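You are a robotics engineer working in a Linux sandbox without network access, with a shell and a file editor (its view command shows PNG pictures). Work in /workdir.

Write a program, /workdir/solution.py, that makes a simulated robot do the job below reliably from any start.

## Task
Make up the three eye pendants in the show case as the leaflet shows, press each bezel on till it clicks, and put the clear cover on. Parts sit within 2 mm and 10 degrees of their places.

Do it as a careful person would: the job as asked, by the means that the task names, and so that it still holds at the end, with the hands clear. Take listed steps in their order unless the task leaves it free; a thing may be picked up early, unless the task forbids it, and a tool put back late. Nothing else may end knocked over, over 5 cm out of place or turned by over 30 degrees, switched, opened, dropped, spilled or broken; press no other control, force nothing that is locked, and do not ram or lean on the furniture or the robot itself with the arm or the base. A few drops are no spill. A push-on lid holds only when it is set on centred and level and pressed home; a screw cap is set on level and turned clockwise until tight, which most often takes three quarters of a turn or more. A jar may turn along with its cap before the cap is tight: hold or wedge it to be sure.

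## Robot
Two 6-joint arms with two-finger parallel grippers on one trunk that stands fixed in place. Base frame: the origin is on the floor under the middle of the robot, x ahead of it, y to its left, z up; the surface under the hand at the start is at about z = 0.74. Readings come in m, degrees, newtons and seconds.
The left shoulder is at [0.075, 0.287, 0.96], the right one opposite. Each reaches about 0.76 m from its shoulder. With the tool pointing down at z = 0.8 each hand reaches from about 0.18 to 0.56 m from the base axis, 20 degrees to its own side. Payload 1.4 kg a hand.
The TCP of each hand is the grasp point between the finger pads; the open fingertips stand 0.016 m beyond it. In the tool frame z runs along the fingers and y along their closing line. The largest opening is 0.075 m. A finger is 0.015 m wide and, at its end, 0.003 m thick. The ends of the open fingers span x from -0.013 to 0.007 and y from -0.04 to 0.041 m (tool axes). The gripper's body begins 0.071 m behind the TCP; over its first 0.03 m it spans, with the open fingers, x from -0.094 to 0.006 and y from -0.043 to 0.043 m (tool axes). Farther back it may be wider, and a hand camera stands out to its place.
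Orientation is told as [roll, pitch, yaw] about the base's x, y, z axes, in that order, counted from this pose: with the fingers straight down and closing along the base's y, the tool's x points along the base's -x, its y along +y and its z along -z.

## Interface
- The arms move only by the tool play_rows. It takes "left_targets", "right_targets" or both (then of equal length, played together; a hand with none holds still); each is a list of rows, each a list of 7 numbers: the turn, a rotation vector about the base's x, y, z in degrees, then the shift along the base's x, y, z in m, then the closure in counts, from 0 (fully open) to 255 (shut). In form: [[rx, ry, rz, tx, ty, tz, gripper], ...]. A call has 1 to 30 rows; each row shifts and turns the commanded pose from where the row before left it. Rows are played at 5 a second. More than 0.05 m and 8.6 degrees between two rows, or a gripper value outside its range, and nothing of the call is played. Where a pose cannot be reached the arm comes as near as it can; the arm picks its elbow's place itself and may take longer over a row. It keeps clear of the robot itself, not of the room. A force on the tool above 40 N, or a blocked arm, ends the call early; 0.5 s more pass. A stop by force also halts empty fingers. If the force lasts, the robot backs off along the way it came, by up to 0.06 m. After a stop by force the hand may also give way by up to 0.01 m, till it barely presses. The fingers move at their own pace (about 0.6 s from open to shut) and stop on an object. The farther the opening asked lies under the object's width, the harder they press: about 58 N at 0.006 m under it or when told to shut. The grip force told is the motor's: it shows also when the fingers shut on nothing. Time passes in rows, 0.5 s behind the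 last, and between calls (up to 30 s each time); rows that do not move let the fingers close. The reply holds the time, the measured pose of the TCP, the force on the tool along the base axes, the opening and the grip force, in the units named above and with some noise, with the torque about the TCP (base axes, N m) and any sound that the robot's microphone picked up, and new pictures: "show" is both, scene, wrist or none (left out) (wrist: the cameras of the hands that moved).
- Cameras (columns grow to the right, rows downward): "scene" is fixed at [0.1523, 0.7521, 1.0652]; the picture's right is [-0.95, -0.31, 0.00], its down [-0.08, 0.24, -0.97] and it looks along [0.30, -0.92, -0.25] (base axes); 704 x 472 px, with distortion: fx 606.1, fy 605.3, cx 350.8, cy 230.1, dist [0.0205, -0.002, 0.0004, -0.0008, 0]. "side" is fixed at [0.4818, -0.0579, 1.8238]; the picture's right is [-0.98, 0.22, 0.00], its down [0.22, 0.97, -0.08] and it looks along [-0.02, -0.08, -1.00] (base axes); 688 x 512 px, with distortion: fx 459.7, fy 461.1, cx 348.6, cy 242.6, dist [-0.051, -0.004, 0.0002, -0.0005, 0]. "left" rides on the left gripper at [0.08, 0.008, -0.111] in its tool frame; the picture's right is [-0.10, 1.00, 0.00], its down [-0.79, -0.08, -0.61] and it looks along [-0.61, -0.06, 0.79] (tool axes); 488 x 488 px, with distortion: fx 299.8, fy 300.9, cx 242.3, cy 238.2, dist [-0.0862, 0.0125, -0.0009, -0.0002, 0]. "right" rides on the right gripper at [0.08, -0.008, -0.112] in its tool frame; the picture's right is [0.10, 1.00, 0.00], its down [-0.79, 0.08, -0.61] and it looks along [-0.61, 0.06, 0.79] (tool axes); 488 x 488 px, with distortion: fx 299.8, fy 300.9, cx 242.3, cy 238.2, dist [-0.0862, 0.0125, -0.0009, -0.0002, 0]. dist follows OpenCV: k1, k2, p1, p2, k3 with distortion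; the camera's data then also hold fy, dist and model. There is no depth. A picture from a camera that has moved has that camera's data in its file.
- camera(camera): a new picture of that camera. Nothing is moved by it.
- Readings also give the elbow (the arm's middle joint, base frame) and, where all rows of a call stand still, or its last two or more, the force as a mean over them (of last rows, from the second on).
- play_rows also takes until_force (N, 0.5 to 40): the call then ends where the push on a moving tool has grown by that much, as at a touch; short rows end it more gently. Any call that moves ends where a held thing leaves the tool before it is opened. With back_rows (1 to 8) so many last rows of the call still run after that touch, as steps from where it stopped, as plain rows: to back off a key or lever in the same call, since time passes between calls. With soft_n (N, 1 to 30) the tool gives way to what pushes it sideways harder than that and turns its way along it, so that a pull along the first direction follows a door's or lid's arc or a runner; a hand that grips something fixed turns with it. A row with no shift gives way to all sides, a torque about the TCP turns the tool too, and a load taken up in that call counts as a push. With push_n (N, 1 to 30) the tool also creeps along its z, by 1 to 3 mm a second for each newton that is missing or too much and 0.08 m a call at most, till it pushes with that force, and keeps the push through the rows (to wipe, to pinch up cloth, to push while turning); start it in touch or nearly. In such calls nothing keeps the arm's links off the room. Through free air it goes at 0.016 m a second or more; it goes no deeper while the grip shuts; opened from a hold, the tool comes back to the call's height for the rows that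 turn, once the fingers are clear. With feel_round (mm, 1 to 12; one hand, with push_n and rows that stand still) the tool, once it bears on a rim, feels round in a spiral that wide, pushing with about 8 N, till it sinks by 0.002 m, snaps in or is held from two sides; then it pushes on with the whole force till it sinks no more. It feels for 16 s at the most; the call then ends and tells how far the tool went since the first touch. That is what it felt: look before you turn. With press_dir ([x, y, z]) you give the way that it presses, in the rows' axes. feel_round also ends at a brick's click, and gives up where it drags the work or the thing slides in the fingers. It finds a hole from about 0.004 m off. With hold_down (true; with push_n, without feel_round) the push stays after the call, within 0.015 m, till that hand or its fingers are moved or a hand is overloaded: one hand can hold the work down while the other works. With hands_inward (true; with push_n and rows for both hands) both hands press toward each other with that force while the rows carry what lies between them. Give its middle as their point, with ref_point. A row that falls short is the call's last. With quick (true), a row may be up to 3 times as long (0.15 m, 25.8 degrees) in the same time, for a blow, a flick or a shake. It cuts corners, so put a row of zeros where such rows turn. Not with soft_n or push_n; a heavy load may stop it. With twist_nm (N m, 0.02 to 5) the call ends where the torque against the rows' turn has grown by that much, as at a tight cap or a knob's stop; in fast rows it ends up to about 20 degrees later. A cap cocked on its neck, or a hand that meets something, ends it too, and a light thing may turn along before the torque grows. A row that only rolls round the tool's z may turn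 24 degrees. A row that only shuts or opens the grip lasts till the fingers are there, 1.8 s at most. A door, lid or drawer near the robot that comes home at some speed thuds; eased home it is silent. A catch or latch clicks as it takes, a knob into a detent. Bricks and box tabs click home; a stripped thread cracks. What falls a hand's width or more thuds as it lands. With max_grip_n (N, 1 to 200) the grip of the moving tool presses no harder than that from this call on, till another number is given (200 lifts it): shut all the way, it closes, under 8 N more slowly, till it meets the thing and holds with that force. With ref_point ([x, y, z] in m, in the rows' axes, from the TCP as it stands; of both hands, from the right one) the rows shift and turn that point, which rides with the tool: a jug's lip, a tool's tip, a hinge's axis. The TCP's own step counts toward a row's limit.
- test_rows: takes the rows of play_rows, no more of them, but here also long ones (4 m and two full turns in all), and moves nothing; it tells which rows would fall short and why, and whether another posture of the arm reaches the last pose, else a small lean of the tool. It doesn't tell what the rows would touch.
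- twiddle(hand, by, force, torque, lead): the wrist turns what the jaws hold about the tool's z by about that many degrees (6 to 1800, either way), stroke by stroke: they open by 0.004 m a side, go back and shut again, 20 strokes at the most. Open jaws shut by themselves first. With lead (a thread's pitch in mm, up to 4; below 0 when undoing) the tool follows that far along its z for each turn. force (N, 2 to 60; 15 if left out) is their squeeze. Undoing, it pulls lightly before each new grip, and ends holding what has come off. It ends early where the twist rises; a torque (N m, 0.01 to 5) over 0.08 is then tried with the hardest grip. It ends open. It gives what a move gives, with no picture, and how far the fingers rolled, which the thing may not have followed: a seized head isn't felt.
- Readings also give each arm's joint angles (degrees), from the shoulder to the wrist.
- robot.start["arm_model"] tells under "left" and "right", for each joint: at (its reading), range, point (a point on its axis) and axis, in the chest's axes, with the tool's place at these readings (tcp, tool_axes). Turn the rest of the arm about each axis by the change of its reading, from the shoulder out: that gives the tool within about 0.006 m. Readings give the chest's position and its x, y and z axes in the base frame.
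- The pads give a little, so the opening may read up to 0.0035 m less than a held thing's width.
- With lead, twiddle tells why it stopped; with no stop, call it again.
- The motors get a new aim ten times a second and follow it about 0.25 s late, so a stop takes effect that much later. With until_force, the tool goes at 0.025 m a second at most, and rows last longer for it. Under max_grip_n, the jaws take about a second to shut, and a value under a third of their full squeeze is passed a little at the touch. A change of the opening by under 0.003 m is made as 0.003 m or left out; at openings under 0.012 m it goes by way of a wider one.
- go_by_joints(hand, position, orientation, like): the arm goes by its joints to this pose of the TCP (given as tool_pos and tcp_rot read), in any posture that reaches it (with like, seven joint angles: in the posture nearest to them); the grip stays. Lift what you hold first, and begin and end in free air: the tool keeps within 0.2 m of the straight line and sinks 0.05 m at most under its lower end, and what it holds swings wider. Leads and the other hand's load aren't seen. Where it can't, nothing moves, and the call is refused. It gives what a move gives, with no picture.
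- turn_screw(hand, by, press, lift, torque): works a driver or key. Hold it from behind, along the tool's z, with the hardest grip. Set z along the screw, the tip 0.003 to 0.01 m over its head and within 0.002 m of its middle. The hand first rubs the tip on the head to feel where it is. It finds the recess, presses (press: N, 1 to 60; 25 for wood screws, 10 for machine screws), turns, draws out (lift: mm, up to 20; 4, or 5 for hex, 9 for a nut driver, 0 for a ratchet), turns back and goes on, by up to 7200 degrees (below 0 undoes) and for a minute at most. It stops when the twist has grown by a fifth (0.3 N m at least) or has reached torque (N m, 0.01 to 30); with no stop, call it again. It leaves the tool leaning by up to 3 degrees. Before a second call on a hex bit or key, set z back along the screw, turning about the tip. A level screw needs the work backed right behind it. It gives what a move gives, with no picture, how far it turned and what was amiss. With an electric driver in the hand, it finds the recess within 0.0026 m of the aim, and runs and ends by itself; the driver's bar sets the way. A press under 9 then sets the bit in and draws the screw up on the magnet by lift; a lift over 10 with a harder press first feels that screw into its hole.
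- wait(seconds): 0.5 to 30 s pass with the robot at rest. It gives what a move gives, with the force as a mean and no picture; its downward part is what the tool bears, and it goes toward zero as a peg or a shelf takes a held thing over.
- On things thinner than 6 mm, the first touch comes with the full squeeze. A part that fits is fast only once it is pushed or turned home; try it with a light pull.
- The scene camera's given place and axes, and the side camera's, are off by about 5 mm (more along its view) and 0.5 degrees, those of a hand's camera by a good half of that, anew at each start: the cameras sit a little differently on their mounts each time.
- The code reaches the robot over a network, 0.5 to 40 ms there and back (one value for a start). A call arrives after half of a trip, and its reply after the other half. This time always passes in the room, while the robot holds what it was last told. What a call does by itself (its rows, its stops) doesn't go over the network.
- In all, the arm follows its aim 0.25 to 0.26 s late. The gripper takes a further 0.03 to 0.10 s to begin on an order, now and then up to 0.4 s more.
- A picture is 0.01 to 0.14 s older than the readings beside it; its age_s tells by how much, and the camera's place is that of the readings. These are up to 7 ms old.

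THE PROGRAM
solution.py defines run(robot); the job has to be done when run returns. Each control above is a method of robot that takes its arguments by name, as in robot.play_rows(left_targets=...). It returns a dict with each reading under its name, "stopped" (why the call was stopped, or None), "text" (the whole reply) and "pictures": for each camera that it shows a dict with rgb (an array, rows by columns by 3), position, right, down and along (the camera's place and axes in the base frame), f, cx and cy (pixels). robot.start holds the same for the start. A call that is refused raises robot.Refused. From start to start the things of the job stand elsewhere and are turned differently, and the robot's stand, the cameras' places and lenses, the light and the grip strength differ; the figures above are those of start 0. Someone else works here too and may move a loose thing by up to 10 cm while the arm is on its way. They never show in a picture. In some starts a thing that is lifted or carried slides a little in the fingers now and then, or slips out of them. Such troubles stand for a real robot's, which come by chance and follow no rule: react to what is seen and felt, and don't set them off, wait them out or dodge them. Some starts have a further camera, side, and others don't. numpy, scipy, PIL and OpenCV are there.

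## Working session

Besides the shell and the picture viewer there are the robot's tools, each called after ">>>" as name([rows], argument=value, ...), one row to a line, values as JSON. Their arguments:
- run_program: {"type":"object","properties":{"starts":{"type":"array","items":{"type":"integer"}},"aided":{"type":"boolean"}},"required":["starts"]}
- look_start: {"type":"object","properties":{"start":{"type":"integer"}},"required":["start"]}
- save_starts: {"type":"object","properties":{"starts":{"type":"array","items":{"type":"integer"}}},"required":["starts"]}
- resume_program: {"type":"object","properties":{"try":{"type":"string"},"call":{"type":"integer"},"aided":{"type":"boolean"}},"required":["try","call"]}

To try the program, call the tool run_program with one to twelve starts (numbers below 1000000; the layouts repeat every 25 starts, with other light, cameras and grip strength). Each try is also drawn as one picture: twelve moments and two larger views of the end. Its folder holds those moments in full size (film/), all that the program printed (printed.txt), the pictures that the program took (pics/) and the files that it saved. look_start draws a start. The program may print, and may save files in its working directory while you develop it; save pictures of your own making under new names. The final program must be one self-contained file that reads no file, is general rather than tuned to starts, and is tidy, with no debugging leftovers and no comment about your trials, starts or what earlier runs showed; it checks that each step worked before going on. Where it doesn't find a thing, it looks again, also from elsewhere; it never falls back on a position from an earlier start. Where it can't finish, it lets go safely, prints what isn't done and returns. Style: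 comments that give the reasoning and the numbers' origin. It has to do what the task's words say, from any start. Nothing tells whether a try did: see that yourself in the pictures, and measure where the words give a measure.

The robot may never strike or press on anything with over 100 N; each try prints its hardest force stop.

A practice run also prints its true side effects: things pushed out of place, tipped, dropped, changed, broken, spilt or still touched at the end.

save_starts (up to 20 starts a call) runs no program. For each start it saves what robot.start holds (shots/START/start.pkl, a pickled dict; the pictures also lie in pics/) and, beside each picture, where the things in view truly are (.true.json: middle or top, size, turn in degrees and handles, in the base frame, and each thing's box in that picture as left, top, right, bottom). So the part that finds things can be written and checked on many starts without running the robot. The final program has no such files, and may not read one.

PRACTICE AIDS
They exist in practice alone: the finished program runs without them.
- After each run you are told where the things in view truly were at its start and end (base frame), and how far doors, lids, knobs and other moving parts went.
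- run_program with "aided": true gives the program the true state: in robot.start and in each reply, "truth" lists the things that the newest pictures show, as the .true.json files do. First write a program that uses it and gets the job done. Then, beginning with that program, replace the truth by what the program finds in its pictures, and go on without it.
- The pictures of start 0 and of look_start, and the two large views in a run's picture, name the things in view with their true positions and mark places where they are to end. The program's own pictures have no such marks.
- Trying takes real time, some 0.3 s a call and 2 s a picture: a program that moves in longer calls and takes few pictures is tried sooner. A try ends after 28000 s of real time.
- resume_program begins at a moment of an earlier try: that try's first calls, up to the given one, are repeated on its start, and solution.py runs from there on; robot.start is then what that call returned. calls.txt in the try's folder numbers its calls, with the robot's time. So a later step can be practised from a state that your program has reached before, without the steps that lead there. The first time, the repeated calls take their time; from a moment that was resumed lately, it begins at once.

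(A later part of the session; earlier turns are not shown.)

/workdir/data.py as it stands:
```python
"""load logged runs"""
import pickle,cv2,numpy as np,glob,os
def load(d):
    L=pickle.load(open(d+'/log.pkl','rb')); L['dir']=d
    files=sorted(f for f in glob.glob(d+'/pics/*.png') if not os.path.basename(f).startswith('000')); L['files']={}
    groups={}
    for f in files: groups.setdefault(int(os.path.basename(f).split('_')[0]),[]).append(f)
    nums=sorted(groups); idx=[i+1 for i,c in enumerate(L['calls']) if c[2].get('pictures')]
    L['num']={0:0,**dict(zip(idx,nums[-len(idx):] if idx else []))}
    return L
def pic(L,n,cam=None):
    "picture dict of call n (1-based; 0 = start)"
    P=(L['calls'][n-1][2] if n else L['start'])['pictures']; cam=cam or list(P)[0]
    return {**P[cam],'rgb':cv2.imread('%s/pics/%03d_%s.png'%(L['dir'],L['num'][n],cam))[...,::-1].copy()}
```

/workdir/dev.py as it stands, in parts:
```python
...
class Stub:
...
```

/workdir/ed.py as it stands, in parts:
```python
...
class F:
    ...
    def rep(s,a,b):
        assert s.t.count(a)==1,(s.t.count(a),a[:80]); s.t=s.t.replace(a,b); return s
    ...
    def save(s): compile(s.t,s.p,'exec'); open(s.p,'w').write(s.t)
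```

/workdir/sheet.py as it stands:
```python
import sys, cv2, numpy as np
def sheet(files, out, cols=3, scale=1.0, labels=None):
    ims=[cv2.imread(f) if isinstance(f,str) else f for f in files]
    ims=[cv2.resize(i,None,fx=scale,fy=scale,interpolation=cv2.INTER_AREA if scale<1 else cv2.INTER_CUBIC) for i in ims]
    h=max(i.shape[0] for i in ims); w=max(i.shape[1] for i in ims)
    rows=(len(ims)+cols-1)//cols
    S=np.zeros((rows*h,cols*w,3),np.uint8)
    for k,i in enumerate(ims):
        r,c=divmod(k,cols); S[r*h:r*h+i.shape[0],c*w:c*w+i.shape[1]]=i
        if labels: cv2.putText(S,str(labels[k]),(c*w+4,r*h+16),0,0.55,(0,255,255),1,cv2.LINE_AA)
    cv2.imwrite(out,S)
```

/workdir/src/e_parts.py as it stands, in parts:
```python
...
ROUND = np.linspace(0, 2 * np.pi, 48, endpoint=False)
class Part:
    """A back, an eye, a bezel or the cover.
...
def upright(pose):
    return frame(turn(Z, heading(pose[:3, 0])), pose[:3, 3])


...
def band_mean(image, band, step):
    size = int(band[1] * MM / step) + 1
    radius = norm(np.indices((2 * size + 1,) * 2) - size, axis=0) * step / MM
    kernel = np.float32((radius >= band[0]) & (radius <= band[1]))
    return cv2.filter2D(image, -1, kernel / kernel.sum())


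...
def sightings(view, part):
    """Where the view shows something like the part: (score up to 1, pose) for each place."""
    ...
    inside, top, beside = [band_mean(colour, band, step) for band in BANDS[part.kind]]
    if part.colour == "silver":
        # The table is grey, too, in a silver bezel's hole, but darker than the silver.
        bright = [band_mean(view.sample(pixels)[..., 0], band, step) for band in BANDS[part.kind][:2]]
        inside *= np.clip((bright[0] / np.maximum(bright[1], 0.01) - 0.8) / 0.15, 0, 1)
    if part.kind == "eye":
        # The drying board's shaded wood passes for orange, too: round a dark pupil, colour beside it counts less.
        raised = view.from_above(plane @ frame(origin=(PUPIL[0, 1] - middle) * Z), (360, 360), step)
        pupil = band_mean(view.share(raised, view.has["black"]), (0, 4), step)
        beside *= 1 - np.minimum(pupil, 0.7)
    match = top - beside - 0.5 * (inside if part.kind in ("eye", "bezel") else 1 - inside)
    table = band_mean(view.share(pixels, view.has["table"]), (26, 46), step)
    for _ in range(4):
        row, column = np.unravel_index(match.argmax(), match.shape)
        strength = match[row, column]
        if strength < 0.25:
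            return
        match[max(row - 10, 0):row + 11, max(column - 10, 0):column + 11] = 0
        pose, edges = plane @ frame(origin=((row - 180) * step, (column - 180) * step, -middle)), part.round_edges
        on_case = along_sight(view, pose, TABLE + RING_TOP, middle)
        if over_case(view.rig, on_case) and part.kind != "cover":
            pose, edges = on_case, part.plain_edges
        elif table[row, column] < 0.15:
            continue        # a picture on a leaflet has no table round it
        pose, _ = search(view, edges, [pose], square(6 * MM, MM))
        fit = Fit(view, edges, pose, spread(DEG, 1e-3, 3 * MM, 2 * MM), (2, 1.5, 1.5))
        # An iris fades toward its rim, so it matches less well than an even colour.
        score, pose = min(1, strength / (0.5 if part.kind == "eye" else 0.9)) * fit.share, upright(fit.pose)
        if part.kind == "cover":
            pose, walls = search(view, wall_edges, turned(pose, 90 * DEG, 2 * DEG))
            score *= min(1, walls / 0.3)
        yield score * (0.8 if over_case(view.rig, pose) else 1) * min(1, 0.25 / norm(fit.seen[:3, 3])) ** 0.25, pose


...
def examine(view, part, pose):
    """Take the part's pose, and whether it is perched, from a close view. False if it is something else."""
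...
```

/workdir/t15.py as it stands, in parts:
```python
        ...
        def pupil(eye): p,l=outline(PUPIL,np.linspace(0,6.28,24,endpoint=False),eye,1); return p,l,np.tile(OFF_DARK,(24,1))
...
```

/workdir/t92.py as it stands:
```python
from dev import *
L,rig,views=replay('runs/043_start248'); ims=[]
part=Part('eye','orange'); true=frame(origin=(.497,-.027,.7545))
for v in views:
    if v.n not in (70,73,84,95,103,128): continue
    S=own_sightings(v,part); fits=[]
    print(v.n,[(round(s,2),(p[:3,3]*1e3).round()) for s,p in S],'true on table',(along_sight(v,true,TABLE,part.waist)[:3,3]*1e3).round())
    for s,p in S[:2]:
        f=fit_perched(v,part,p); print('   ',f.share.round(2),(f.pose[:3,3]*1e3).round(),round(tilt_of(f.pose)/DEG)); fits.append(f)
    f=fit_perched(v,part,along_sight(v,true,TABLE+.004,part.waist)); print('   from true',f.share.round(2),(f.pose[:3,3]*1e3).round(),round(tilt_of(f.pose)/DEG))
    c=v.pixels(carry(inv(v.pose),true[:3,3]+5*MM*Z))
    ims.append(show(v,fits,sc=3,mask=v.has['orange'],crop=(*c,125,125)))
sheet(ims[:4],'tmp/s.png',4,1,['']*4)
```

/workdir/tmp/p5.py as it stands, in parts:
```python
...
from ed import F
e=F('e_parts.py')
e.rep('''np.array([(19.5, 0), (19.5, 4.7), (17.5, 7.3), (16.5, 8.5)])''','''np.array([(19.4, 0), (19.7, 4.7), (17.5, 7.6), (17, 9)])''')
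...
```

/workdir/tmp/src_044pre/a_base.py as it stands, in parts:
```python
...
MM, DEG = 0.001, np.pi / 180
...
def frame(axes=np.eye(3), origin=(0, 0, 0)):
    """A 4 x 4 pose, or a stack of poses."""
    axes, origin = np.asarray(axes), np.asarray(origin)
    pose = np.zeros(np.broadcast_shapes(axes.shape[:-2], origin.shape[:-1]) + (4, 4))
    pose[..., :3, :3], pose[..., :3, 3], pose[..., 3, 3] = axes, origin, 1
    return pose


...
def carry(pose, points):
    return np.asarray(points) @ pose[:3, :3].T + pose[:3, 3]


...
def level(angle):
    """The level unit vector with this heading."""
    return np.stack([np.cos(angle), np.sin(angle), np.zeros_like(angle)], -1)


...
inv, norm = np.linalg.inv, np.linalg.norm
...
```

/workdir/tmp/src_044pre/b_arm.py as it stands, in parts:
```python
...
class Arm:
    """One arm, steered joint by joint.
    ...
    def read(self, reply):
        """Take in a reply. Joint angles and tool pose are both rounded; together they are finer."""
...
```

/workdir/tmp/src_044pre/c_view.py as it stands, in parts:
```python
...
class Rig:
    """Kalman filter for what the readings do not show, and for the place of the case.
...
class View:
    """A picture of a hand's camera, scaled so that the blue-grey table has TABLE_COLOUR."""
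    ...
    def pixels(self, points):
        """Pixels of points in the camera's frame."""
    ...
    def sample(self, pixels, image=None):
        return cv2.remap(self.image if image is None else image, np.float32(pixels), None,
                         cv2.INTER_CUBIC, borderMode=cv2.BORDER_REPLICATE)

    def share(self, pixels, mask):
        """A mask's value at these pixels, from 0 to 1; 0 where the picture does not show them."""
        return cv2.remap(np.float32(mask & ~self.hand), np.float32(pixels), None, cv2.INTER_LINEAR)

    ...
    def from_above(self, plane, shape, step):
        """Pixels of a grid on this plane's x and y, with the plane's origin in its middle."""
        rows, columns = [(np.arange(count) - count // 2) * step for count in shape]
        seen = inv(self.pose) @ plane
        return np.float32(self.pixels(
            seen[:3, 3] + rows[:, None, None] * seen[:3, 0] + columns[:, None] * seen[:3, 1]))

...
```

```bash
cd /workdir && sed -n 1,345p src/g_job.py
```

```text
# ---------------------------------------------------------------- the job

# The leaflet: with the rings' gaps away from the reader, from left to right.
LEAFLET = {"back": ("gold", "silver", "black"), "eye": ("green", "blue", "orange"),
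           "bezel": ("gold", "silver", "black")}
# Height of a held part's underside when it, or the fingers beside it, come to rest over its place.
LANDING = {"back": RING_TOP, "eye": 34.5 * MM, "bezel": 33 * MM, "cover": PAD_TOP}
# How far off a part may land: about half of what its seat's rim still guides in once it is let go.
LEEWAY = {"back": 1.3 * MM, "eye": 1.0 * MM, "bezel": 1.8 * MM, "cover": 1.5 * MM}
# Postures (bearing, reach, height, lean, swing) from which one hand camera sees its half of the table.
# The last two look sideways along the table's near edge.
SWEEP = [(2, 0.30, 0.97, 0, 0), (2, 0.46, 0.96, 12, 0), (2, 0.54, 0.94, 28, 0), (26, 0.54, 0.94, 28, 0),
         (30, 0.46, 0.96, 12, 0), (34, 0.31, 0.97, -8, 0), (20, 0.28, 0.94, 0, 70), (20, 0.28, 0.94, 0, -100)]
# Places to look at for a thing that is missing; a picture takes in some 0.15 m round each.
LOOKOUTS = np.array([(x, y, TABLE) for x in (0.3, 0.45, 0.6) for y in np.arange(-0.5, 0.5, 0.16)])


def lifted(pose, height):
    return frame(origin=height * Z) @ pose


class Job:
    def __init__(self, robot):
        self.robot = robot
        self.arms = [Arm(robot, name) for name in ("left", "right")]
        self.rig = Rig(robot, self.arms)
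        self.parts = [Part(kind, colour, seat) for kind, colours in LEAFLET.items()
                      for colour, seat in zip(colours, SEATS)] + [Part("cover", "gold")]
        self.planner = Planner(self.rig, self.arms, self.parts)
        self.arm = self.arms[0]     # the arm at work; the other is parked
        self.in_hand = None         # the part in its jaws
        self.held = None            # that part's pose in the tool's frame
        self.trying = None          # (arm, point, yaw, lean) of the grip under way
        self.searches = 0           # each one takes other viewpoints
        self.case_known = False
        self.snaps = 0              # how many had been heard when the last part was picked up
        self.slack = 0.04           # how far the case may still be moved; it has to stay within 5 cm

    # -------- looking

    def use(self, arm):
        if self.arm is not arm:
            self.arm.park()
        self.arm = arm

    def look(self):
        view = View(self.rig, self.arm, self.robot.camera(camera=self.arm.name)["pictures"][self.arm.name])
        dbg(rig=self.rig.state.copy(), contents=list(self.rig.contents))  #DBG
        self.planner.see(view)
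        return view

    def look_at(self, point, **options):
        self.arm.travel(view_posture(self.rig, self.arm, point, **options))
        return self.look()

    def nearest_arm(self, point):
        """The arm for a look at this point; the busy one, unless the other is much nearer."""
        return min(self.arms, key=lambda arm: max(0.45, norm((point - SHOULDER * [1, arm.side, 1])[:2]))
                   - 0.03 * (arm is self.arm))

    def sweep(self):
        """Pictures of the whole table, each time from somewhere else."""
        turn_by, views = (0, 14, 7)[self.searches % 3], []
        self.searches += 1
        for arm in sorted(self.arms, key=lambda arm: arm is not self.arm):
            self.use(arm)
            arm.grip(WIDEST)
            for bearing, reach, height, lean, swing in SWEEP:
                arm.travel(arm.posture((bearing + turn_by) * DEG, reach, height, lean * DEG, swing * DEG))
                views.append(self.look())
        return views

    def find_case(self, views=None):
        for _ in range(3):
            found = spot_case(views or self.sweep())
            if found:
                self.rig.put_case(found[1].pose)
                learn_case(*found)
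                self.case_known = True
                return
            views = None
        raise Lost("the show case is nowhere to be seen")

    def see_case(self, point=(0, 0, PAD_TOP), **options):
        """A close view of this point of the case, and the case's pose as that view has it."""
        for retry in range(4):
            if not self.case_known:
                self.find_case()
            place = carry(self.rig.case, point)
            view = self.look_at(place, **options)
            fit = follow_case(view)
            if fit and norm(carry(self.rig.case, point) - place) < 0.025:
                return view, view.pose @ fit.seen
            if not fit:
                self.case_known = bool(follow_case(self.look_at(place, clearance=0.17)))
                options["clearance"] = 0.1 + 0.02 * retry
        raise Trouble("the show case does not show clearly")

    def survey(self):
        """Learn the arms' errors from their fingertips and from the case, and find the parts."""
        for arm in self.arms:
            arm.park()
        views = self.sweep()
        for arm in self.arms:
            find_fingertips(self.rig, arm, [view for view in views if view.arm is arm])
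        self.find_case(views)
        for arm in (self.arm, *(arm for arm in self.arms if arm is not self.arm)):
            self.use(arm)
            # The first look is from high up, as the arm may be centimetres off till then.
            self.see_case(clearance=0.14)
            for swing in (-50 * DEG, 50 * DEG):
                self.see_case(swing=swing, lean=20 * DEG)
            self.see_case()
        # Where no wall shows, there is room at least as far as the right camera sees the table.
        clear, wall = max(wall_foot(view) for view in views if view.arm.side < 0)
        self.arms[1].lane[0] = (wall if clear > 0.3 else -0.6) + 0.012
        dbg(" wall", clear, wall)  #DBG
        # The first map was drawn with the errors still in it.
        self.planner.bare[:] = False
        for view in views:
            self.planner.see(view)
        self.identify(views)
        return True

    def identify(self, views):
        """Give each part its best sighting. One that falls on a better one of another part counts less."""
        for part in self.parts:
            part.leads = [lead for view in views for lead in own_sightings(view, part)]
        found = [(score, part, pose) for part in self.parts for score, pose in part.leads]
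        while found:
            score, part, part.pose = max(found, key=lambda entry: entry[0])
            dbg(" found", part.name, score, part.pose[:3, 3] * 1e3)  #DBG
            found = [(score * (0.6 if apart(pose, part.pose) < 0.025 else 1), other, pose)
                     for score, other, pose in found if other is not part]

    def locate(self, part):
        """Take a close look at a loose part. If it is not where it was, follow other leads and look round."""
        lookouts, refuted, last = None, [], self.rig.case if part.pose is None else part.pose
        for _ in range(3 * len(LOOKOUTS)):
            if part.pose is not None:
                refuted.append(part.pose)
                if self.look_closely(part):
                    return
                part.leads = [(score, pose) for score, pose in part.leads if apart(pose, refuted[-1]) > 0.025]
                continue
            # A place that a close look did not bear out needs a better sighting to get another.
            score, pose = max(((score - 0.15 * sum(apart(pose, place) < 0.025 for place in refuted), pose)
                               for score, pose in part.leads), key=lambda lead: lead[0], default=(0, None))
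            if score > 0.33:
                part.pose, part.perched = pose, False
                continue
            if lookouts is None:
                self.searches += 1
                lookouts = sorted((point for point in LOOKOUTS if point[1] > self.arms[1].lane[0] - 0.05),
                                  key=lambda point: -norm(point - last[:3, 3]))
            if not lookouts:
                break
            self.use(self.nearest_arm(lookouts[-1]))
            self.arm.grip(WIDEST)
            view = self.look_at(lookouts.pop(), swing=(35, -35, 0)[self.searches % 3] * DEG, clearance=0.12)
            part.leads += own_sightings(view, part)
        raise Lost(f"the {part.name} is nowhere to be seen")

    def look_closely(self, part):
        """True if the part is where it was thought to be. Else its pose is where it showed instead, or None."""
        place, in_case = part.grip_point, over_case(self.rig, part.pose)
        self.use(self.nearest_arm(place))
        self.arm.grip(WIDEST)
        for swing in (0, 45 * DEG, -45 * DEG):
            view = self.look_at(place, swing=swing)
            seen = own_sightings(view, part)
            part.leads += seen
            if any(examine(view, part, pose) for _, pose in seen[:2]):
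                self.planner.see(view, part)
                return norm((part.grip_point - place)[:2]) < 0.05
            if part.kind == "bezel" and in_case and follow_case(view):
                part.pose, part.perched = astray(view, part), True
                if part.pose is not None:
                    return True
        part.pose, part.perched = None, False
        return False

    # -------- handling

    def miss(self, goal, points, q=None):
        """How far these points of the tool are from where they are in the goal pose (base axes)."""
        return carry(self.rig.tool(self.arm, q), points) - carry(goal, points)

    def aim(self, goal, leeway, points=TIP[None], gap=9 * MM):
        """Stop where the shoulder joint alone will bring the tool down on the goal; gives the height left.

        Friction scatters the end of each move by 1 to 2 mm, so it is repeated till it comes out well:
        with the wrist alone where that will do, as each joint that moves adds to the scatter.
        """
        arm = self.arm
        q = self.rig.joints(arm, goal)
        q[1] -= gap / arm.lever(q)
        arm.follow(np.linspace(arm.q, q, 5)[1:])
        how = "first"  #DBG
        for retry in range(7):
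            height = self.miss(goal, points)[:, 2].mean()
            down = arm.q + np.eye(6)[1] * height / arm.lever(arm.q)
            off = self.miss(goal, points, down)
            dbg("    aim", retry, off[:, :2].ravel() * 1e3, height * 1e3, how)  #DBG
            if norm(off[:, :2], axis=1).max() < leeway * (1 + 0.1 * retry) or retry == 6:
                return height
            twist = twist_of(self.rig.tool(arm, down) @ inv(goal))[2]
            effect = jacobian(arm.side, down, points.mean(0))[2:, [1, 3, 4, 5]]
            shoulder, *wrist = np.linalg.lstsq(effect, -np.r_[twist, off.mean(0)], rcond=None)[0]
            if np.abs(wrist).max() < 1.2 * DEG and -4 * MM < height + shoulder * arm.lever(q) - gap < 7 * MM:
                # So small a turn would be lost in the friction, unless the joints take a run at it.
                near = arm.q + np.r_[0, 0, 0, wrist]
                arm.follow([near + share * np.array([0, 0, 0, -1.2, 1, 1]) * DEG for share in (1, 0.5, 0)], learn=0.35)
                how = "wrist"  #DBG
            else:
                arm.follow([arm.raised(q, 0.012), arm.raised(q, 0.006), q], learn=0.35)
                how = "all"  #DBG

    def track(self, part, reach, landed=False):
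        """Look again at a part below the hand, or between the fingers that have landed beside it."""
        view, pose = self.look(), part.pose if part.perched else upright(part.pose)
        above = self.arm.tip_height() - part.grip_point[2]
        if landed and abs(above) < 8 * MM:
            pose = along_sight(view, pose, pose[2, 3] + above, part.waist)
        fit = fit_part(view, part, pose, square(reach, 1.2 * MM), depth=10 * MM)
        dbg("   track", fit.share, fit.lug, (fit.pose - part.pose)[:3, 3] * 1e3, part=part.name, pose=fit.pose, stage="track")  #DBG
        if fit.share < (0.35 if part.perched else 0.5):
            raise Trouble(f"the {part.name} is not where it was")
        part.pose = fit.pose
        return view

    def straddle(self, part, yaw, lean):
        """Bring the open fingers down on either side of the part.

        Only a picture taken down there tells truly where the part is between them.
        """
        arm = self.arm
        arm.grip(part.opening + wider(arm, part, yaw))
        arm.travel(self.rig.joints(arm, lifted(grip_pose(yaw, lean, part.grip_point), 0.04)))
        self.track(part, 0.02)
        for retry in range(4):
            if retry:
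                arm.rise(0.018)
            gap = self.aim(grip_pose(yaw, lean, part.grip_point), 2 * MM, gap=14 * MM)
            if part.perched:
                arm.sink(gap + part.deeper)
            else:
                arm.land(gap)
            view = self.track(part, 0.009, not part.perched)
            if not part.perched and arm.tip_height() - part.grip_point[2] > 2.5 * MM:
                arm.land(7 * MM)        # a shoulder joint that sticks can pass for a touch
                view = self.track(part, 0.009, True)
            above = arm.tip_height() - part.grip_point[2]
            if not part.perched and abs(above) > 4.5 * MM and not retry:
                continue
            if not part.perched and abs(above) <= 4.5 * MM:
                # Fingertips and part stand on the same surface, which tells the part's distance.
                part.pose = along_sight(view, part.pose, part.pose[2, 3] + above, part.waist)
            off = turn(Z, -yaw) @ self.miss(grip_pose(yaw, lean, part.grip_point), TIP)
            dbg("   straddle", off * 1e3, above * 1e3, (arm.tip_height() - TABLE) * 1e3, arm.force)  #DBG
            if above > (7 if part.perched else 4.5) * MM and retry:
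                raise Trouble(f"a finger has landed on something beside the {part.name}")
            part.perched |= above < -4.5 * MM
            if (abs(off[0]) < (2.5 if part.kind == "eye" else 3.5) * MM and abs(off[1]) < 4 * MM
                    and -5 * MM - part.deeper < off[2] < (7 if retry else 4) * MM):
                return
        raise Trouble(f"the fingers do not come down round the {part.name}")

    def holds(self, part):
        """Whether the jaws are shut on this part. A tilted one may be caught short of its full width."""
        short = WIDTH[part.kind] - self.arm.opening
        return self.arm.closure == 255 and -1.5 * MM < short < (5.5 if part.perched else 1.5) * MM

    def pick(self, part, yaw, lean):
        arm, rig = self.arm, self.rig
        self.trying = arm, part.grip_point, yaw, lean
        self.straddle(part, yaw, lean)
        held = inv(rig.tool(arm)) @ part.pose
        if not part.perched:
            rig.touch(arm, TABLE + part.grip_height)
        arm.grip(0, 40 if part.kind == "cover" else 25)
        dbg("   gripped", arm.opening * 1e3, arm.squeeze)  #DBG
        if not self.holds(part):
            if part.perched:        # too narrow: they slipped off its top; too wide: they met what it lies on
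                part.deeper = np.clip(part.deeper + np.sign(WIDTH[part.kind] - arm.opening) * 3 * MM, -4 * MM, 8 * MM)
            raise Trouble(f"the jaws shut to {arm.opening / MM:.0f} mm, which is not the {part.name}")
        held[:3, 3] -= carry(held, part.waist * Z)[1] * Y       # the jaws centre it
        self.in_hand, self.held, part.leads = part, held, []
        self.snaps = sum(arm.snaps for arm in self.arms)
        arm.rise(0.04)
        if not part.perched:
            view, pose = self.look(), rig.tool(arm) @ held
            shifts = np.outer(np.arange(-2, 2.1, 0.5) * MM, pose[:3, :3].T @ level(yaw))
            fit = fit_part(view, part, pose, shifts, half=(8 if part.kind == "cover" else 15) * DEG)
            if part.kind != "cover":
                fit.pose = across_sight(view, pose, fit.pose, part.waist)
            dbg("   in hand", fit.share, fit.lug, twist_of(inv(pose) @ fit.pose) * np.repeat([1 / DEG, 1e3], 3), arm.opening * 1e3, part=part.name, pose=fit.pose, stage="held")  #DBG
            if fit.share < 0.3:
                raise Trouble(f"the {part.name} does not lie level in the jaws")
            if fit.share > 0.5:
                self.held = inv(rig.tool(arm)) @ fit.pose
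        if not self.holds(part):
            raise Trouble(f"the {part.name} has slipped")

    def holding_pose(self, yaw, lean, point):
        """The tool pose that has the held part's underside at this point."""
        axes = hand_axes(yaw, lean)
        return frame(axes, point - axes @ self.held[:3, 3])

    def carry_to(self, part, goal):
        """Travel there with the part in hand, or with empty fingers if it is None."""
        self.arm.travel(self.rig.joints(self.arm, goal), TABLE + 0.075 + (part.grip_height if part else 0))
        if part and not self.holds(part):
            raise Trouble(f"the {part.name} has slipped")

    def let_go(self, part):
        part.pose, self.in_hand = upright(self.rig.tool(self.arm) @ self.held), None
        self.arm.grip(2 * part.radius + 10 * MM)
        try:
            self.arm.rise(0.03)
        except Trouble:     # a part that drops as the jaws open is reported as a stop
            self.arm.rise(0.03)

    def put_down(self, part, yaw, lean, spot):
        self.trying = self.arm, spot, yaw, lean
        goal = self.holding_pose(yaw, lean, spot)
        self.carry_to(part, lifted(goal, 0.03))
        self.arm.land(self.aim(goal, 5 * MM, gap=14 * MM))
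        self.let_go(part)
        part.pose[2, 3], part.perched = TABLE, False

    def seat_pose(self, part, yaw, lean, case):
        """The tool pose, of about this yaw, that has the held part over its place in the case."""
        point = carry(case, (*part.home[:2, 3], LANDING[part.kind]))
        if part.kind in ("back", "cover"):
            facing = heading((self.holding_pose(yaw, lean, point) @ self.held)[:3, 0])
            yaw += wrap(heading(case[:3, 0]) - facing, np.pi if part.kind == "cover" else 2 * np.pi)
        goal = self.holding_pose(yaw, lean, point)
        reached = self.rig.tool(self.arm, np.clip(self.rig.joints(self.arm, goal), LOWEST, HIGHEST))
        if norm((reached - goal)[:3, 3]) > MM:
            raise Trouble(f"the {part.name}'s place is out of reach with this grip")
        return goal

    def hover(self, goal_for, height, part=None):
        """Go to this height over a goal in the case, and give the goal as a picture from there has it.
```

```bash
cd /workdir && sed -n 346,680p src/g_job.py
```

```text
        goal_for gives the tool's pose for a pose of the case; part is the part in hand, if any.
        """
        arm, rig = self.arm, self.rig
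        for _ in range(3):
            goal = goal_for(rig.case)
            self.carry_to(part, lifted(goal, height))
            view = self.look()
            if part:
                self.see_held(view, part)
            rig.loosen_case(MM, 0.3 * DEG)
            fit = follow_case(view)
            if not fit:
                self.case_known = False
                raise Trouble("the case is not where it was")
            before, goal = goal, goal_for(view.pose @ fit.seen)
            if norm((goal - before)[:3, 3]) < 0.015:
                return goal
        raise Trouble("the case does not stay in one place")

    def see_held(self, view, part):
        """Allow for a held part that has slid a little, and mask it in the view."""
        tool, edges = self.rig.tool(self.arm), part.plain_edges
        pose = tool @ self.held
        # One picture cannot tell a slide straight down from one along the fingers; half way suits both.
        way = (tool[:3, 2] - Z) / 2 @ pose[:3, :3]
        slid, _ = search(view, edges, [pose], np.outer(np.arange(0, 8.1, 0.5) * MM, way))
        fit = Fit(view, edges, slid, spread(DEG, 1e-3, 2 * MM, 2 * MM), (3, 2, 1.5))
        slide, beside = norm((slid - pose)[:3, 3]), norm((across_sight(view, slid, fit.pose, part.waist) - slid)[:3, 3])
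        dbg("   still", fit.share, slide * 1e3, beside * 1e3, self.arm.opening * 1e3, part=part.name, pose=slid, stage="still")  #DBG
        if slide > 6 * MM or beside > 2.5 * MM or fit.share < 0.25:
            raise Trouble(f"the {part.name} has slid in the jaws")
        if slide > 1.7 * MM:
            self.held = inv(tool) @ slid
        shape = part.shape(9 * MM if part.kind == "back" else 0)
        view.hand |= view.covered([carry(inv(self.rig.mount(self.arm)) @ self.held, shape)], 2)

    def put_in(self, part, yaw, lean):
        """Set the held part down right over its place, and let it drop the last few millimetres."""
        arm, cover = self.arm, part.kind == "cover"
        self.trying = arm, carry(self.rig.case, part.home[:3, 3]), yaw, lean
        goal = self.hover(lambda case: self.seat_pose(part, yaw, lean, case), 0.04 if cover else 0.035, part)
        points = carry(self.held, np.outer([-1, 1], X) * COVER_HALF[0] * cover)
        # The cover's rim has to get past the pad's top; the other parts come to rest.
        beyond, highest = (5 * MM, -2 * MM) if cover else (2 * MM, 3.5 * MM)
        for retry in range(4):
            if retry:
                arm.rise(0.016)
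            gap = self.aim(goal, 0.7 * LEEWAY[part.kind], points, (14 if part.kind == "bezel" else 9) * MM)
            arm.sink(gap + beyond)
            if self.miss(goal, points)[:, 2].mean() > (-3 if cover else 1.5) * MM:
                arm.sink(4 * MM)
            off = self.miss(goal, points)
            dbg("   landed", off.ravel()[:6 if cover else 3] * 1e3, arm.force)  #DBG
            if cover and off[:, 2].mean() < -MM:
                self.ease_down(lifted(goal, HOME["cover"] - LANDING["cover"]), points)
                off = self.miss(goal, points)
            centred = norm(off[:, :2], axis=1).max() < LEEWAY[part.kind] * (1 + 0.2 * retry)
            if off[:, 2].mean() < highest and (centred or cover):
                self.let_go(part)
                return
        raise Trouble(f"the {part.name} does not come down in its place")

    def ease_down(self, goal, points):
        """The last bit of the cover's way. The shoulder alone would swing it against the pad."""
        q = self.rig.joints(self.arm, goal)
        for retry in range(4):
            self.arm.follow([self.arm.raised(q, 4 * MM), self.arm.raised(q, 2 * MM), q], learn=0)
            off = self.miss(goal, points)
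            dbg("   eased", off.ravel() * 1e3)  #DBG
            if norm(off[:, :2], axis=1).max() < (1.1 + 0.2 * retry) * MM:
                return
            q = self.arm.shifted(q, -0.5 * off.mean(0) * [1, 1, 0])

    def rest_on(self, part, point, opening, own=0):
        """Rest the fingertips on this point (in the case's frame) of a part in the case."""
        arm, yaw, lean = self.planner.touch(part, carry(self.rig.case, point), opening, self.arm, own)
        self.use(arm)
        self.trying = arm, carry(self.rig.case, point), yaw, lean
        arm.grip(opening)
        goal = self.hover(lambda case: grip_pose(yaw, lean, carry(case, point) + 2 * MM * level(yaw)), 0.035)
        arm.sink(self.aim(goal, 1.3 * MM, gap=12 * MM) + 4 * MM)
        dbg("   rests", self.miss(goal, TIP) * 1e3, arm.force, arm.name, yaw / DEG, lean / DEG)  #DBG

    def nudge(self, part, off):
        """A part that has caught on its seat's rim is slid toward the middle till it drops in."""
        way = -off / norm(off)
        # On an eye the fingertips bear on the dome's far side, where they cannot slip off ahead.
        beside = (off - way * (7 * MM if part.kind == "eye" else 0)) @ self.rig.case[:3, :3]
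        self.rest_on(part, carry(part.home, part.height * Z) + beside, 31 * MM if part.kind == "bezel" else 0)
        start = self.rig.tool(self.arm)
        for force in (1, 2, 3, 4):
            self.arm.push(force * way - 3 * Z, rows=2)
            dbg("   drag", force, self.miss(start, TIP) @ way * 1e3)  #DBG
            if self.miss(start, TIP) @ way > norm(off) + 3 * MM:
                break
        self.arm.push(0 * Z)
        self.arm.rise(0.03)

    def take_back(self, part, off):
        """Lift a part that lies badly out of the case, and put it on the table to be gripped anew."""
        part.pose = frame(origin=off) @ self.rig.case @ part.home
        # The jaws close across the offset, where the part is level.
        own = (self.planner.grip_costs(part, heading(part.pose[:3, 0]))
               + (level(YAWS + np.pi / 2) @ off / MM)[:, None] ** 2)
        # Beside a back the fingertips come to rest on the brass ring, and so do not grip it. Beside a
        # bezel they stop half way up its wall.
        height, opening = {"back": (RING_TOP, 46 * MM), "bezel": (RING_TOP + 8 * MM, part.opening),
                           "cover": (HOME["cover"] + COVER_TOP, part.opening)}[part.kind]
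        self.rest_on(part, (*(inv(self.rig.case) @ part.pose)[:2, 3], height), opening, own)
        self.arm.grip(0, 25)
        dbg("   took", self.arm.opening * 1e3)  #DBG
        # A back may be caught by its collar, which is 4 mm narrower.
        short = WIDTH[part.kind] - self.arm.opening
        if not -2.5 * MM < short < (5.5 if part.kind == "back" else 1.1) * MM:
            # Without its bezel a pendant is narrower: then the bezel has to be looked for.
            self.mark(part, part.kind != "bezel" or short < 0)
            raise Trouble(f"the jaws do not get hold of the {part.name} in the case")
        self.in_hand, self.held = part, inv(self.rig.tool(self.arm)) @ part.pose
        self.mark(part, False)
        self.arm.rise(0.04)
        self.set_aside(part)

    def set_aside(self, part):
        """Put the held part down on the nearest free spot."""
        tool, part.perched = self.rig.tool(self.arm), True
        yaw = heading(tool[:3, 1]) - np.pi / 2
        lean = np.arctan2(tool[:3, 2] @ level(yaw), -tool[2, 2])
        self.put_down(part, *self.planner.refuge(self.arm, part, lean, heading((tool @ self.held)[:3, 0]) - yaw))

    def draw_nearer(self, part):
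        arm, goal, pull = self.planner.stretch(part)
        self.use(arm)
        arm.grip(0, 25)
        before = part.pose
        arm.travel(self.rig.joints(arm, lifted(goal, 0.035)))
        self.track(part, 0.02)
        goal = frame(origin=(part.pose - before)[:3, 3]) @ goal
        arm.land(self.aim(goal, 3 * MM, gap=16 * MM))
        dbg("   hooked", self.miss(goal, TIP) * 1e3, arm.force)  #DBG
        part.pose = frame(origin=0.8 * pull) @ part.pose
        # With under 2 N the fingers ride up over an eye's dome.
        arm.drag(pull, (-2.5 if part.kind == "eye" else -1) * Z)

    def draw_case(self):
        """Draw the case nearer by its middle ring, if a seat is too far for a sure press. False if none is."""
        before, middle = self.rig.case, self.parts[1]
        way = max((min(((SHOULDER * [1, arm.side, 1] - seat) * [1, 1, 0] for arm in self.arms), key=norm)
                   for seat in carry(before, SEATS)), key=norm)
        # Up to 0.61 m from its shoulder a hand has to lean by 35 degrees at the most.
        pull, way = min(norm(way) - 0.61, self.slack), way / norm(way)
        if pull < 0.012:
            return False
        # The fingertips stand inside the ring, if possible clear of its gap as for the back itself.
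        self.rest_on(middle, SEATS[1] + 6 * MM * way @ before[:3, :3], 24 * MM,
                     np.minimum(self.planner.grip_costs(middle, heading(before[:3, 0])), 10))
        self.slack -= pull
        self.rig.put_case(frame(origin=pull * way) @ before)
        # 3 N keep the fingertips from riding up over the ring, and then the case slides at some 6 N.
        # Play and friction take up the first 10 mm.
        self.arm.drag((pull + 10 * MM) * way, 6 * way - 3 * Z)
        self.arm.grip(WIDEST)
        self.see_case()
        self.slack += min(pull - apart(self.rig.case, before), pull / 2)
        dbg("   drew", pull * 1e3, (self.rig.case - before)[:2, 3] * 1e3, twist_of(inv(before) @ self.rig.case)[2] / DEG)  #DBG
        return True

    # -------- the steps; each gives True once its aim is reached, and else is called again

    def step_toward(self, part, seat):
        """One move of a part that has just been looked at. True if it was let go over its seat."""
        move = self.planner.move(part, seat)
        dbg(heights=np.uint8(self.planner.heights * 1e3), at=part.pose)  #DBG
        if move is None:
            self.draw_nearer(part)
            return False
        arm, yaw, lean, end_yaw, spot = move
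        dbg("  move", part.name, arm.name, yaw / DEG, lean / DEG, end_yaw / DEG, spot, "perched" * bool(part.perched))  #DBG
        self.use(arm)
        self.pick(part, yaw, lean)
        if spot is None:
            self.put_in(part, end_yaw, lean)
        else:
            self.put_down(part, end_yaw, lean, spot)
        return spot is None

    def lay_flat(self, part):
        """An eye that lies on something may hide or pin another part, so it is set aside first."""
        self.locate(part)
        if part.perched:
            self.step_toward(part, None)
            return False
        return True

    def fit_in(self, part):
        if not part.seated:
            if not self.case_known:
                self.see_case()
            if not self.parts[1].seated and self.draw_case():
                return False
            try:
                self.locate(part)
            except Lost:
                if not part.misfit or part.kind == "eye":
                    raise
                # It was let go over its seat and shows nowhere else, so the jaws feel for it there.
                self.take_back(part, np.zeros(3))
                return False
            if part.misfit and part.kind in ("eye", "bezel") and not over_case(self.rig, part.pose):
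                # The fault may lie with the part beneath, or have dislodged it.
                part.misfit = not self.fit_in(self.parts[self.parts.index(part) - len(SEATS)])
                return False
            if not self.step_toward(part, self.rig.case @ frame(origin=(*part.home[:2, 3], LANDING[part.kind]))):
                return False
            self.mark(part, True)
        return self.press(part) if part.kind == "bezel" else self.settle(part)

    def mark(self, part, seated):
        part.seated, part.misfit, part.presses = seated, not seated, 0
        self.rig.contents = [carry(other.home, other.shape(2 * MM)) for other in self.parts if other.seated]

    def settle(self, part):
        """See that a part which was let go over its seat lies right. False if it has to be put in anew."""
        for retry in range(5):
            self.trying = None
            self.arm.grip(WIDEST)
            looks = [self.see_case(carry(part.home, part.height * Z), swing=swing * DEG, lean=10 * DEG)
                     for swing in np.array([-50, 50]) + (0, 20, -20)[retry % 3]]
            badness, off = off_home(part, looks)
            dbg("  check", part.name, badness, None if off is None else off * 1e3, stage="check", part=part.name)  #DBG
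            if badness < 1 + 0.1 * retry:
                return True
            if retry == 0 and (off is None or norm(off) < 1.5 * MM):
                continue        # a doubtful case gets a look from other sides first
            if off is None or retry == 4:
                break
            if part.kind == "cover" or part.kind != "eye" and (retry >= 2 or norm(off) < 1.5 * MM):
                self.take_back(part, off)
                return False
            self.nudge(part, off)
        self.mark(part, False)
        part.pose = self.rig.case @ part.home
        return False

    def clicked(self):
        return sum(arm.snaps for arm in self.arms) > self.snaps

    def press(self, part):
        """Press on a bezel on both sides of the eye, harder and harder, till it clicks. False if it doesn't.

        One that is caught on the back's collar would tip off, so it is looked at before each press.
        """
        if self.clicked() or not self.settle(part):
            return self.clicked()
        if part.presses == 2:
            self.take_back(part, np.zeros(3))
            return False
        # 31 mm puts the fingertips on the bezel's flat top, clear of the dome.
        self.rest_on(part, carry(part.home, part.height * Z), 31 * MM)
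        part.presses += 1
        if part.presses == 2:
            self.planner.failures.append(self.trying)
        self.trying = None
        for force in range(4, 29, 3):
            # A share away from the shoulder takes load off the wrist, whose motors are the softest.
            self.arm.push(force * ((0.3, 0.2)[part.presses - 1] * level(self.arm.q[0]) - Z), rows=2)
            if self.clicked():
                break
        dbg("   press", force, self.arm.force)  #DBG
        self.arm.push(0 * Z)
        self.arm.rise(0.03)
        return self.clicked()

    def recover(self):
        """After a trouble: put down what is still held, and get the hand clear."""
        arm, part = self.arm, self.in_hand
        if self.trying:
            self.planner.failures.append(self.trying)
        arm.push(0 * Z)
        if part and arm.opening > part.radius:
            self.set_aside(part)
        elif part:
            self.let_go(part)
            part.pose[2, 3], part.perched = TABLE, False
        else:
            if arm.closure == 255 and arm.opening > 5 * MM:
                arm.grip(arm.opening + 8 * MM)
            arm.rise(0.03)

    def persist(self, step, *part):
        """Repeat a step till it is done, clearing up after each trouble."""
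        patience, trouble = 16, None
        while patience > 0:
            try:
                if trouble:
                    self.recover()
                trouble = self.trying = None
                dbg(step.__name__, *[p.name for p in part])  #DBG
                if step(*part):
                    return
            except (Trouble, self.robot.Refused, ValueError) as latest:     # a fit may fail on a blank picture
                dbg("TROUBLE", str(latest)[:200])  #DBG
                trouble = latest
            patience -= 6 if isinstance(trouble, Lost) else 1
        raise Trouble(trouble or f"the {part[0].name} does not go into its place")

    def withdraw(self):
        """Leave the hands empty and clear of the work."""
        for step in (self.recover, self.recover, self.put_down_here, self.arm.park):
            try:
                if step == self.arm.park or self.in_hand:
                    step()
            except (Trouble, self.robot.Refused) as trouble:
                print(f"While clearing away, {trouble}.")

    def put_down_here(self):
        self.arm.land(self.arm.tip_height() - TABLE - self.in_hand.grip_height)
        self.let_go(self.in_hand)


def run(robot):
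    job = Job(robot)
    undone = list(job.parts)
    try:
        job.persist(job.survey)
        for part in job.parts:
            if part.kind == "eye":
                job.persist(job.lay_flat, part)
        while undone:
            job.persist(job.fit_in, undone[0])
            undone.pop(0)
        print("The three pendants are made up and the cover is on.")
    except Trouble as trouble:
        print(f"Stopped, because {trouble}. Not in place: {', '.join(part.name for part in undone)}.")
    job.withdraw()
```

```bash
cd /workdir && cp src/e_parts.py tmp/e_parts_bonus.py && python - <<'E'
from ed import F
F('e_parts.py').rep('''        pupil = band_mean(view.share(raised, view.has["black"]), (0, 4), step)
        beside *= 1 - np.minimum(pupil, 0.7)
''','''        pupil = np.minimum(band_mean(view.share(raised, view.has["black"]), (0, 4), step), 0.7)
        beside *= 1 - pupil
''').rep('''        # An iris fades toward its rim, so it matches less well than an even colour.
        score, pose = min(1, strength / (0.5 if part.kind == "eye" else 0.9)) * fit.share, upright(fit.pose)
''','''        score, pose = min(1, strength / 0.9) * fit.share, upright(fit.pose)
        if part.kind == "eye":
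            # An iris fades toward its rim, so it matches less well; and a tilted eye fits only by its pupil.
            score = min(1, strength / 0.5) * max(fit.share, pupil[row, column])
''').save()
E
python t92.py | grep -v '^ '; python t65.py eye
```

```text
70 [(np.float32(0.7), array([515., -22., 741.])), (np.float64(0.58), array([528., 106., 741.])), (np.float64(0.26), array([511., -88., 770.]))] true on table [504. -23. 740.]
73 [(np.float32(0.68), array([512., -18., 740.])), (np.float64(0.22), array([527., 111., 740.])), (np.float64(0.2), array([517., -92., 771.]))] true on table [504. -19. 740.]
84 [(np.float32(0.7), array([513., -20., 740.])), (np.float64(0.29), array([524., 111., 740.]))] true on table [505. -21. 740.]
95 [(np.float32(0.7), array([515., -18., 741.])), (np.float64(0.31), array([524.,  45., 740.])), (np.float64(0.25), array([524., 113., 740.]))] true on table [505. -21. 740.]
103 [(np.float32(0.7), array([515., -20., 740.])), (np.float64(0.35), array([523., 111., 740.])), (np.float64(0.31), array([527.,  51., 740.]))] true on table [505. -21. 740.]
128 [(np.float32(0.7), array([511., -21., 740.])), (np.float64(0.3), array([528.,  61., 740.]))] true on table [504. -22. 740.]
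blue eye near 70 true [0.82 0.89 0.97 1.  ] <.3: 0 false [0.01 0.44] cross [nan nan] exam fails 0 perched 0 as back 0.0
blue eye far 59 true [0.78 0.83 0.86 0.9 ] <.3: 0 false [0.43 0.51] cross [nan nan]
green eye near 72 true [0.   0.9  0.97 1.  ] <.3: 1 false [0.  0.4] cross [nan nan] exam fails 0 perched 0 as back 0.0
green eye far 70 true [0.68 0.82 0.87 0.9 ] <.3: 0 false [0.05 0.6 ] cross [nan nan]
orange eye near 76 true [0.   0.88 0.96 1.  ] <.3: 1 false [0.54 0.89] cross [nan nan] exam fails 0 perched 0 as back 0.0
orange eye far 80 true [0.61 0.68 0.86 0.89] <.3: 0 false [0.47 0.61] cross [nan nan]
```

```bash
cd /workdir && cat > t93.py <<'E'
from dev import *
R=pickle.load(open('tmp/det.pkl','rb'))
ims=[];lab=[]
for r in sorted([r for r in R],key=lambda r:-r[5])[:24]:
    s=[s for s in pickle.load(open(glob.glob('tmp/det/%s_start%s.pkl'%tuple(r[1].split('_')))[0],'rb')) if s['n']==r[2]][0]; v=View(s['rig'],s['arm'],s['pic'])
    col,kind=r[0].split(); p=Part(kind,col)
    sc,pose=max([x for x in sightings(v,p) if norm((x[1][:3,3]-r[9])[:2])>=.025],key=lambda x:x[0])
    ex=examine(v,p,pose)
    px=v.from_above(frame(origin=pose[:3,3]+.007*Z),(160,160),.0005); im=np.uint8(255*np.clip(v.sample(px)[...,::-1]*.7,0,1)**.8); ims.append(im); lab.append('%s %.2f %.2f %d'%(col,sc,r[3],ex))
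sheet(ims,'tmp/s.png',8,1,lab)
E
python t93.py
```

```text
(no output)
```

View /workdir/tmp/s.png

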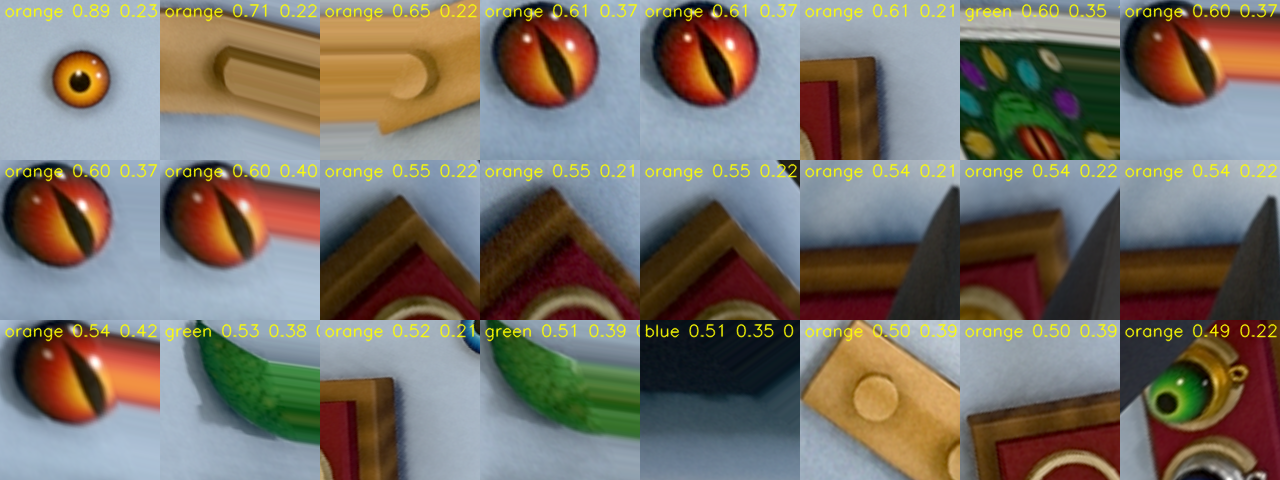

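```bash
cd /workdir && cp tmp/e_parts_bonus.py src/e_parts.py && python t65.py eye >/dev/null && sed -i "s/lab.append('%s %.2f %.2f %d'%(col,sc,r\[3\],ex))/lab.append('%d %s %.2f %.2f'%(ex,col[0],sc,r[3]))/" t93.py && python t93.py
```

```text
(no output)
```

View /workdir/tmp/s.png

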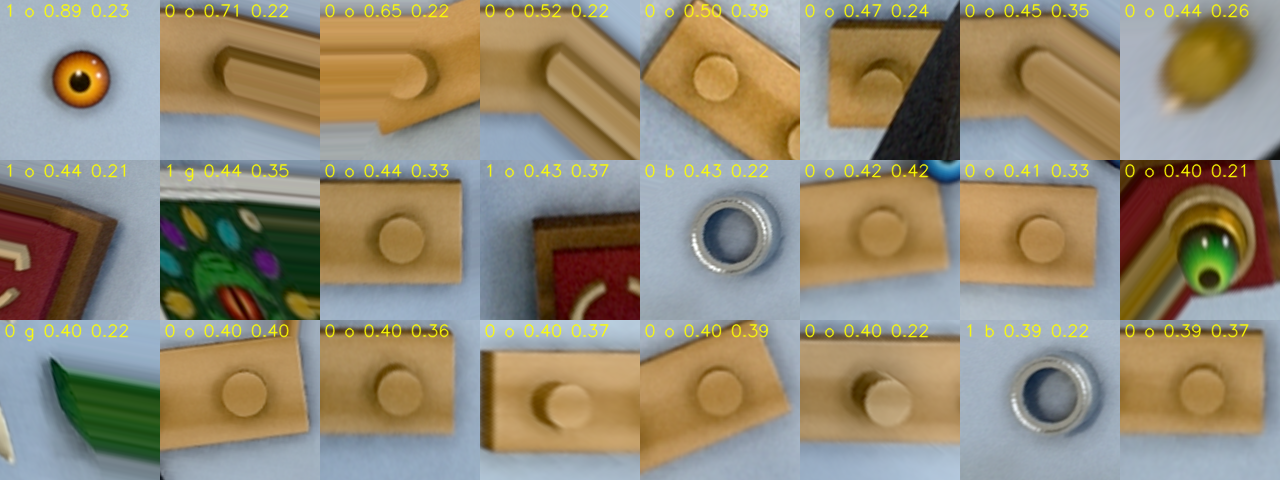

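```bash
cd /workdir && cat > t94.py <<'E'
"iris share at examine: logged examines + false sightings of the dataset"
from dev import *
import multiprocessing
def iris(v,part,pose):
    px=v.pixels(carry(inv(v.pose)@pose,level(ROUND)*8*MM+9.3*MM*Z))[None]
    return v.share(px,v.has[part.colour]).mean()
def tile(v,pose):
    px=v.from_above(frame(origin=pose[:3,3]+.007*Z),(110,110),.0005); return np.uint8(255*np.clip(v.sample(px)[...,::-1]*.7,0,1)**.8)
def one(d):
    L=load(d); out=[]
    want=[(n,k,a) for n,a,k in L['notes'] if k.get('stage')=='examine' and 'eye' in k['part']]
    robot=Stub(L); arms={n:Arm(robot,n) for n in('left','right')}; rig=Rig(robot,arms.values()); S={n:k['rig'] for n,a,k in L['notes'] if 'rig' in k}
    for n,(name,kw,r) in enumerate(L['calls'],1):
        if 'time' in r:
            for a in arms.values(): a.read(r)
        for m,k,a in want:
            if m==n:
                c=[c for c in r['pictures'] if c in arms][0]; rig.state=S[n].copy(); v=View(rig,arms[c],pic(L,n,c)); p=Part('eye',k['part'].split()[0])
                out.append((iris(v,p,k['pose']),d[5:],n,p.colour,tile(v,k['pose'])))
    return out
if __name__=='__main__':
    D=[d for r in('036','037','038','039','043') for d in sorted(glob.glob('runs/%s_start*'%r)) if os.path.isdir(d)]
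    R=sorted(sum(multiprocessing.Pool(2).map(one,D),[]),key=lambda r:r[0])
    print(len(R),np.array([r[0] for r in R[:50]]))
    ims=[r[4] for r in R[:36]]; lab=['%.2f %s'%(r[0],r[3][0]) for r in R[:36]]
    print([r[1:3] for r in R[:24]])
    for r in sorted(pickle.load(open('tmp/det.pkl','rb')),key=lambda r:-r[5])[1:80]:
        s=[s for s in pickle.load(open(glob.glob('tmp/det/%s_start%s.pkl'%tuple(r[1].split('_')))[0],'rb')) if s['n']==r[2]][0]; v=View(s['rig'],s['arm'],s['pic'])
        col,kind=r[0].split(); p=Part(kind,col)
        sc,pose=max([x for x in sightings(v,p) if norm((x[1][:3,3]-r[9])[:2])>=.025],key=lambda x:x[0])
        if examine(v,p,pose): ims.append(tile(v,p.pose)); lab.append('F %.2f %s'%(iris(v,p,p.pose),col[0]))
    sheet(ims,'tmp/s.png',12,1,lab)
E
time python t94.py
```

```text
486 [0.14 0.15 0.19 0.41 0.46 0.62 0.62 0.67 0.67 0.68 0.68 0.68 0.69 0.69 0.69 0.69 0.7  0.7  0.7  0.71 0.71 0.72 0.72 0.72 0.72 0.73 0.74 0.74 0.74 0.75 0.75 0.75 0.75 0.76 0.77 0.77 0.77
 0.77 0.78 0.78 0.78 0.78 0.79 0.79 0.79 0.79 0.8  0.8  0.81 0.85]
[('043_start248', 70), ('043_start248', 103), ('043_start248', 63), ('039_start220', 265), ('039_start216', 65), ('043_start248', 128), ('037_start157', 68), ('039_start213', 351), ('039_start213', 267), ('043_start248', 70), ('039_start213', 239), ('039_start213', 323), ('039_start213', 281), ('039_start213', 393), ('037_start160', 65), ('039_start213', 365), ('039_start213', 379), ('039_start213', 253), ('039_start213', 295), ('039_start213', 337), ('039_start213', 326), ('039_start213', 309), ('039_start213', 421), ('039_start213', 242)]
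real	0m44.516s
user	1m1.370s
sys	0m1.444s
```

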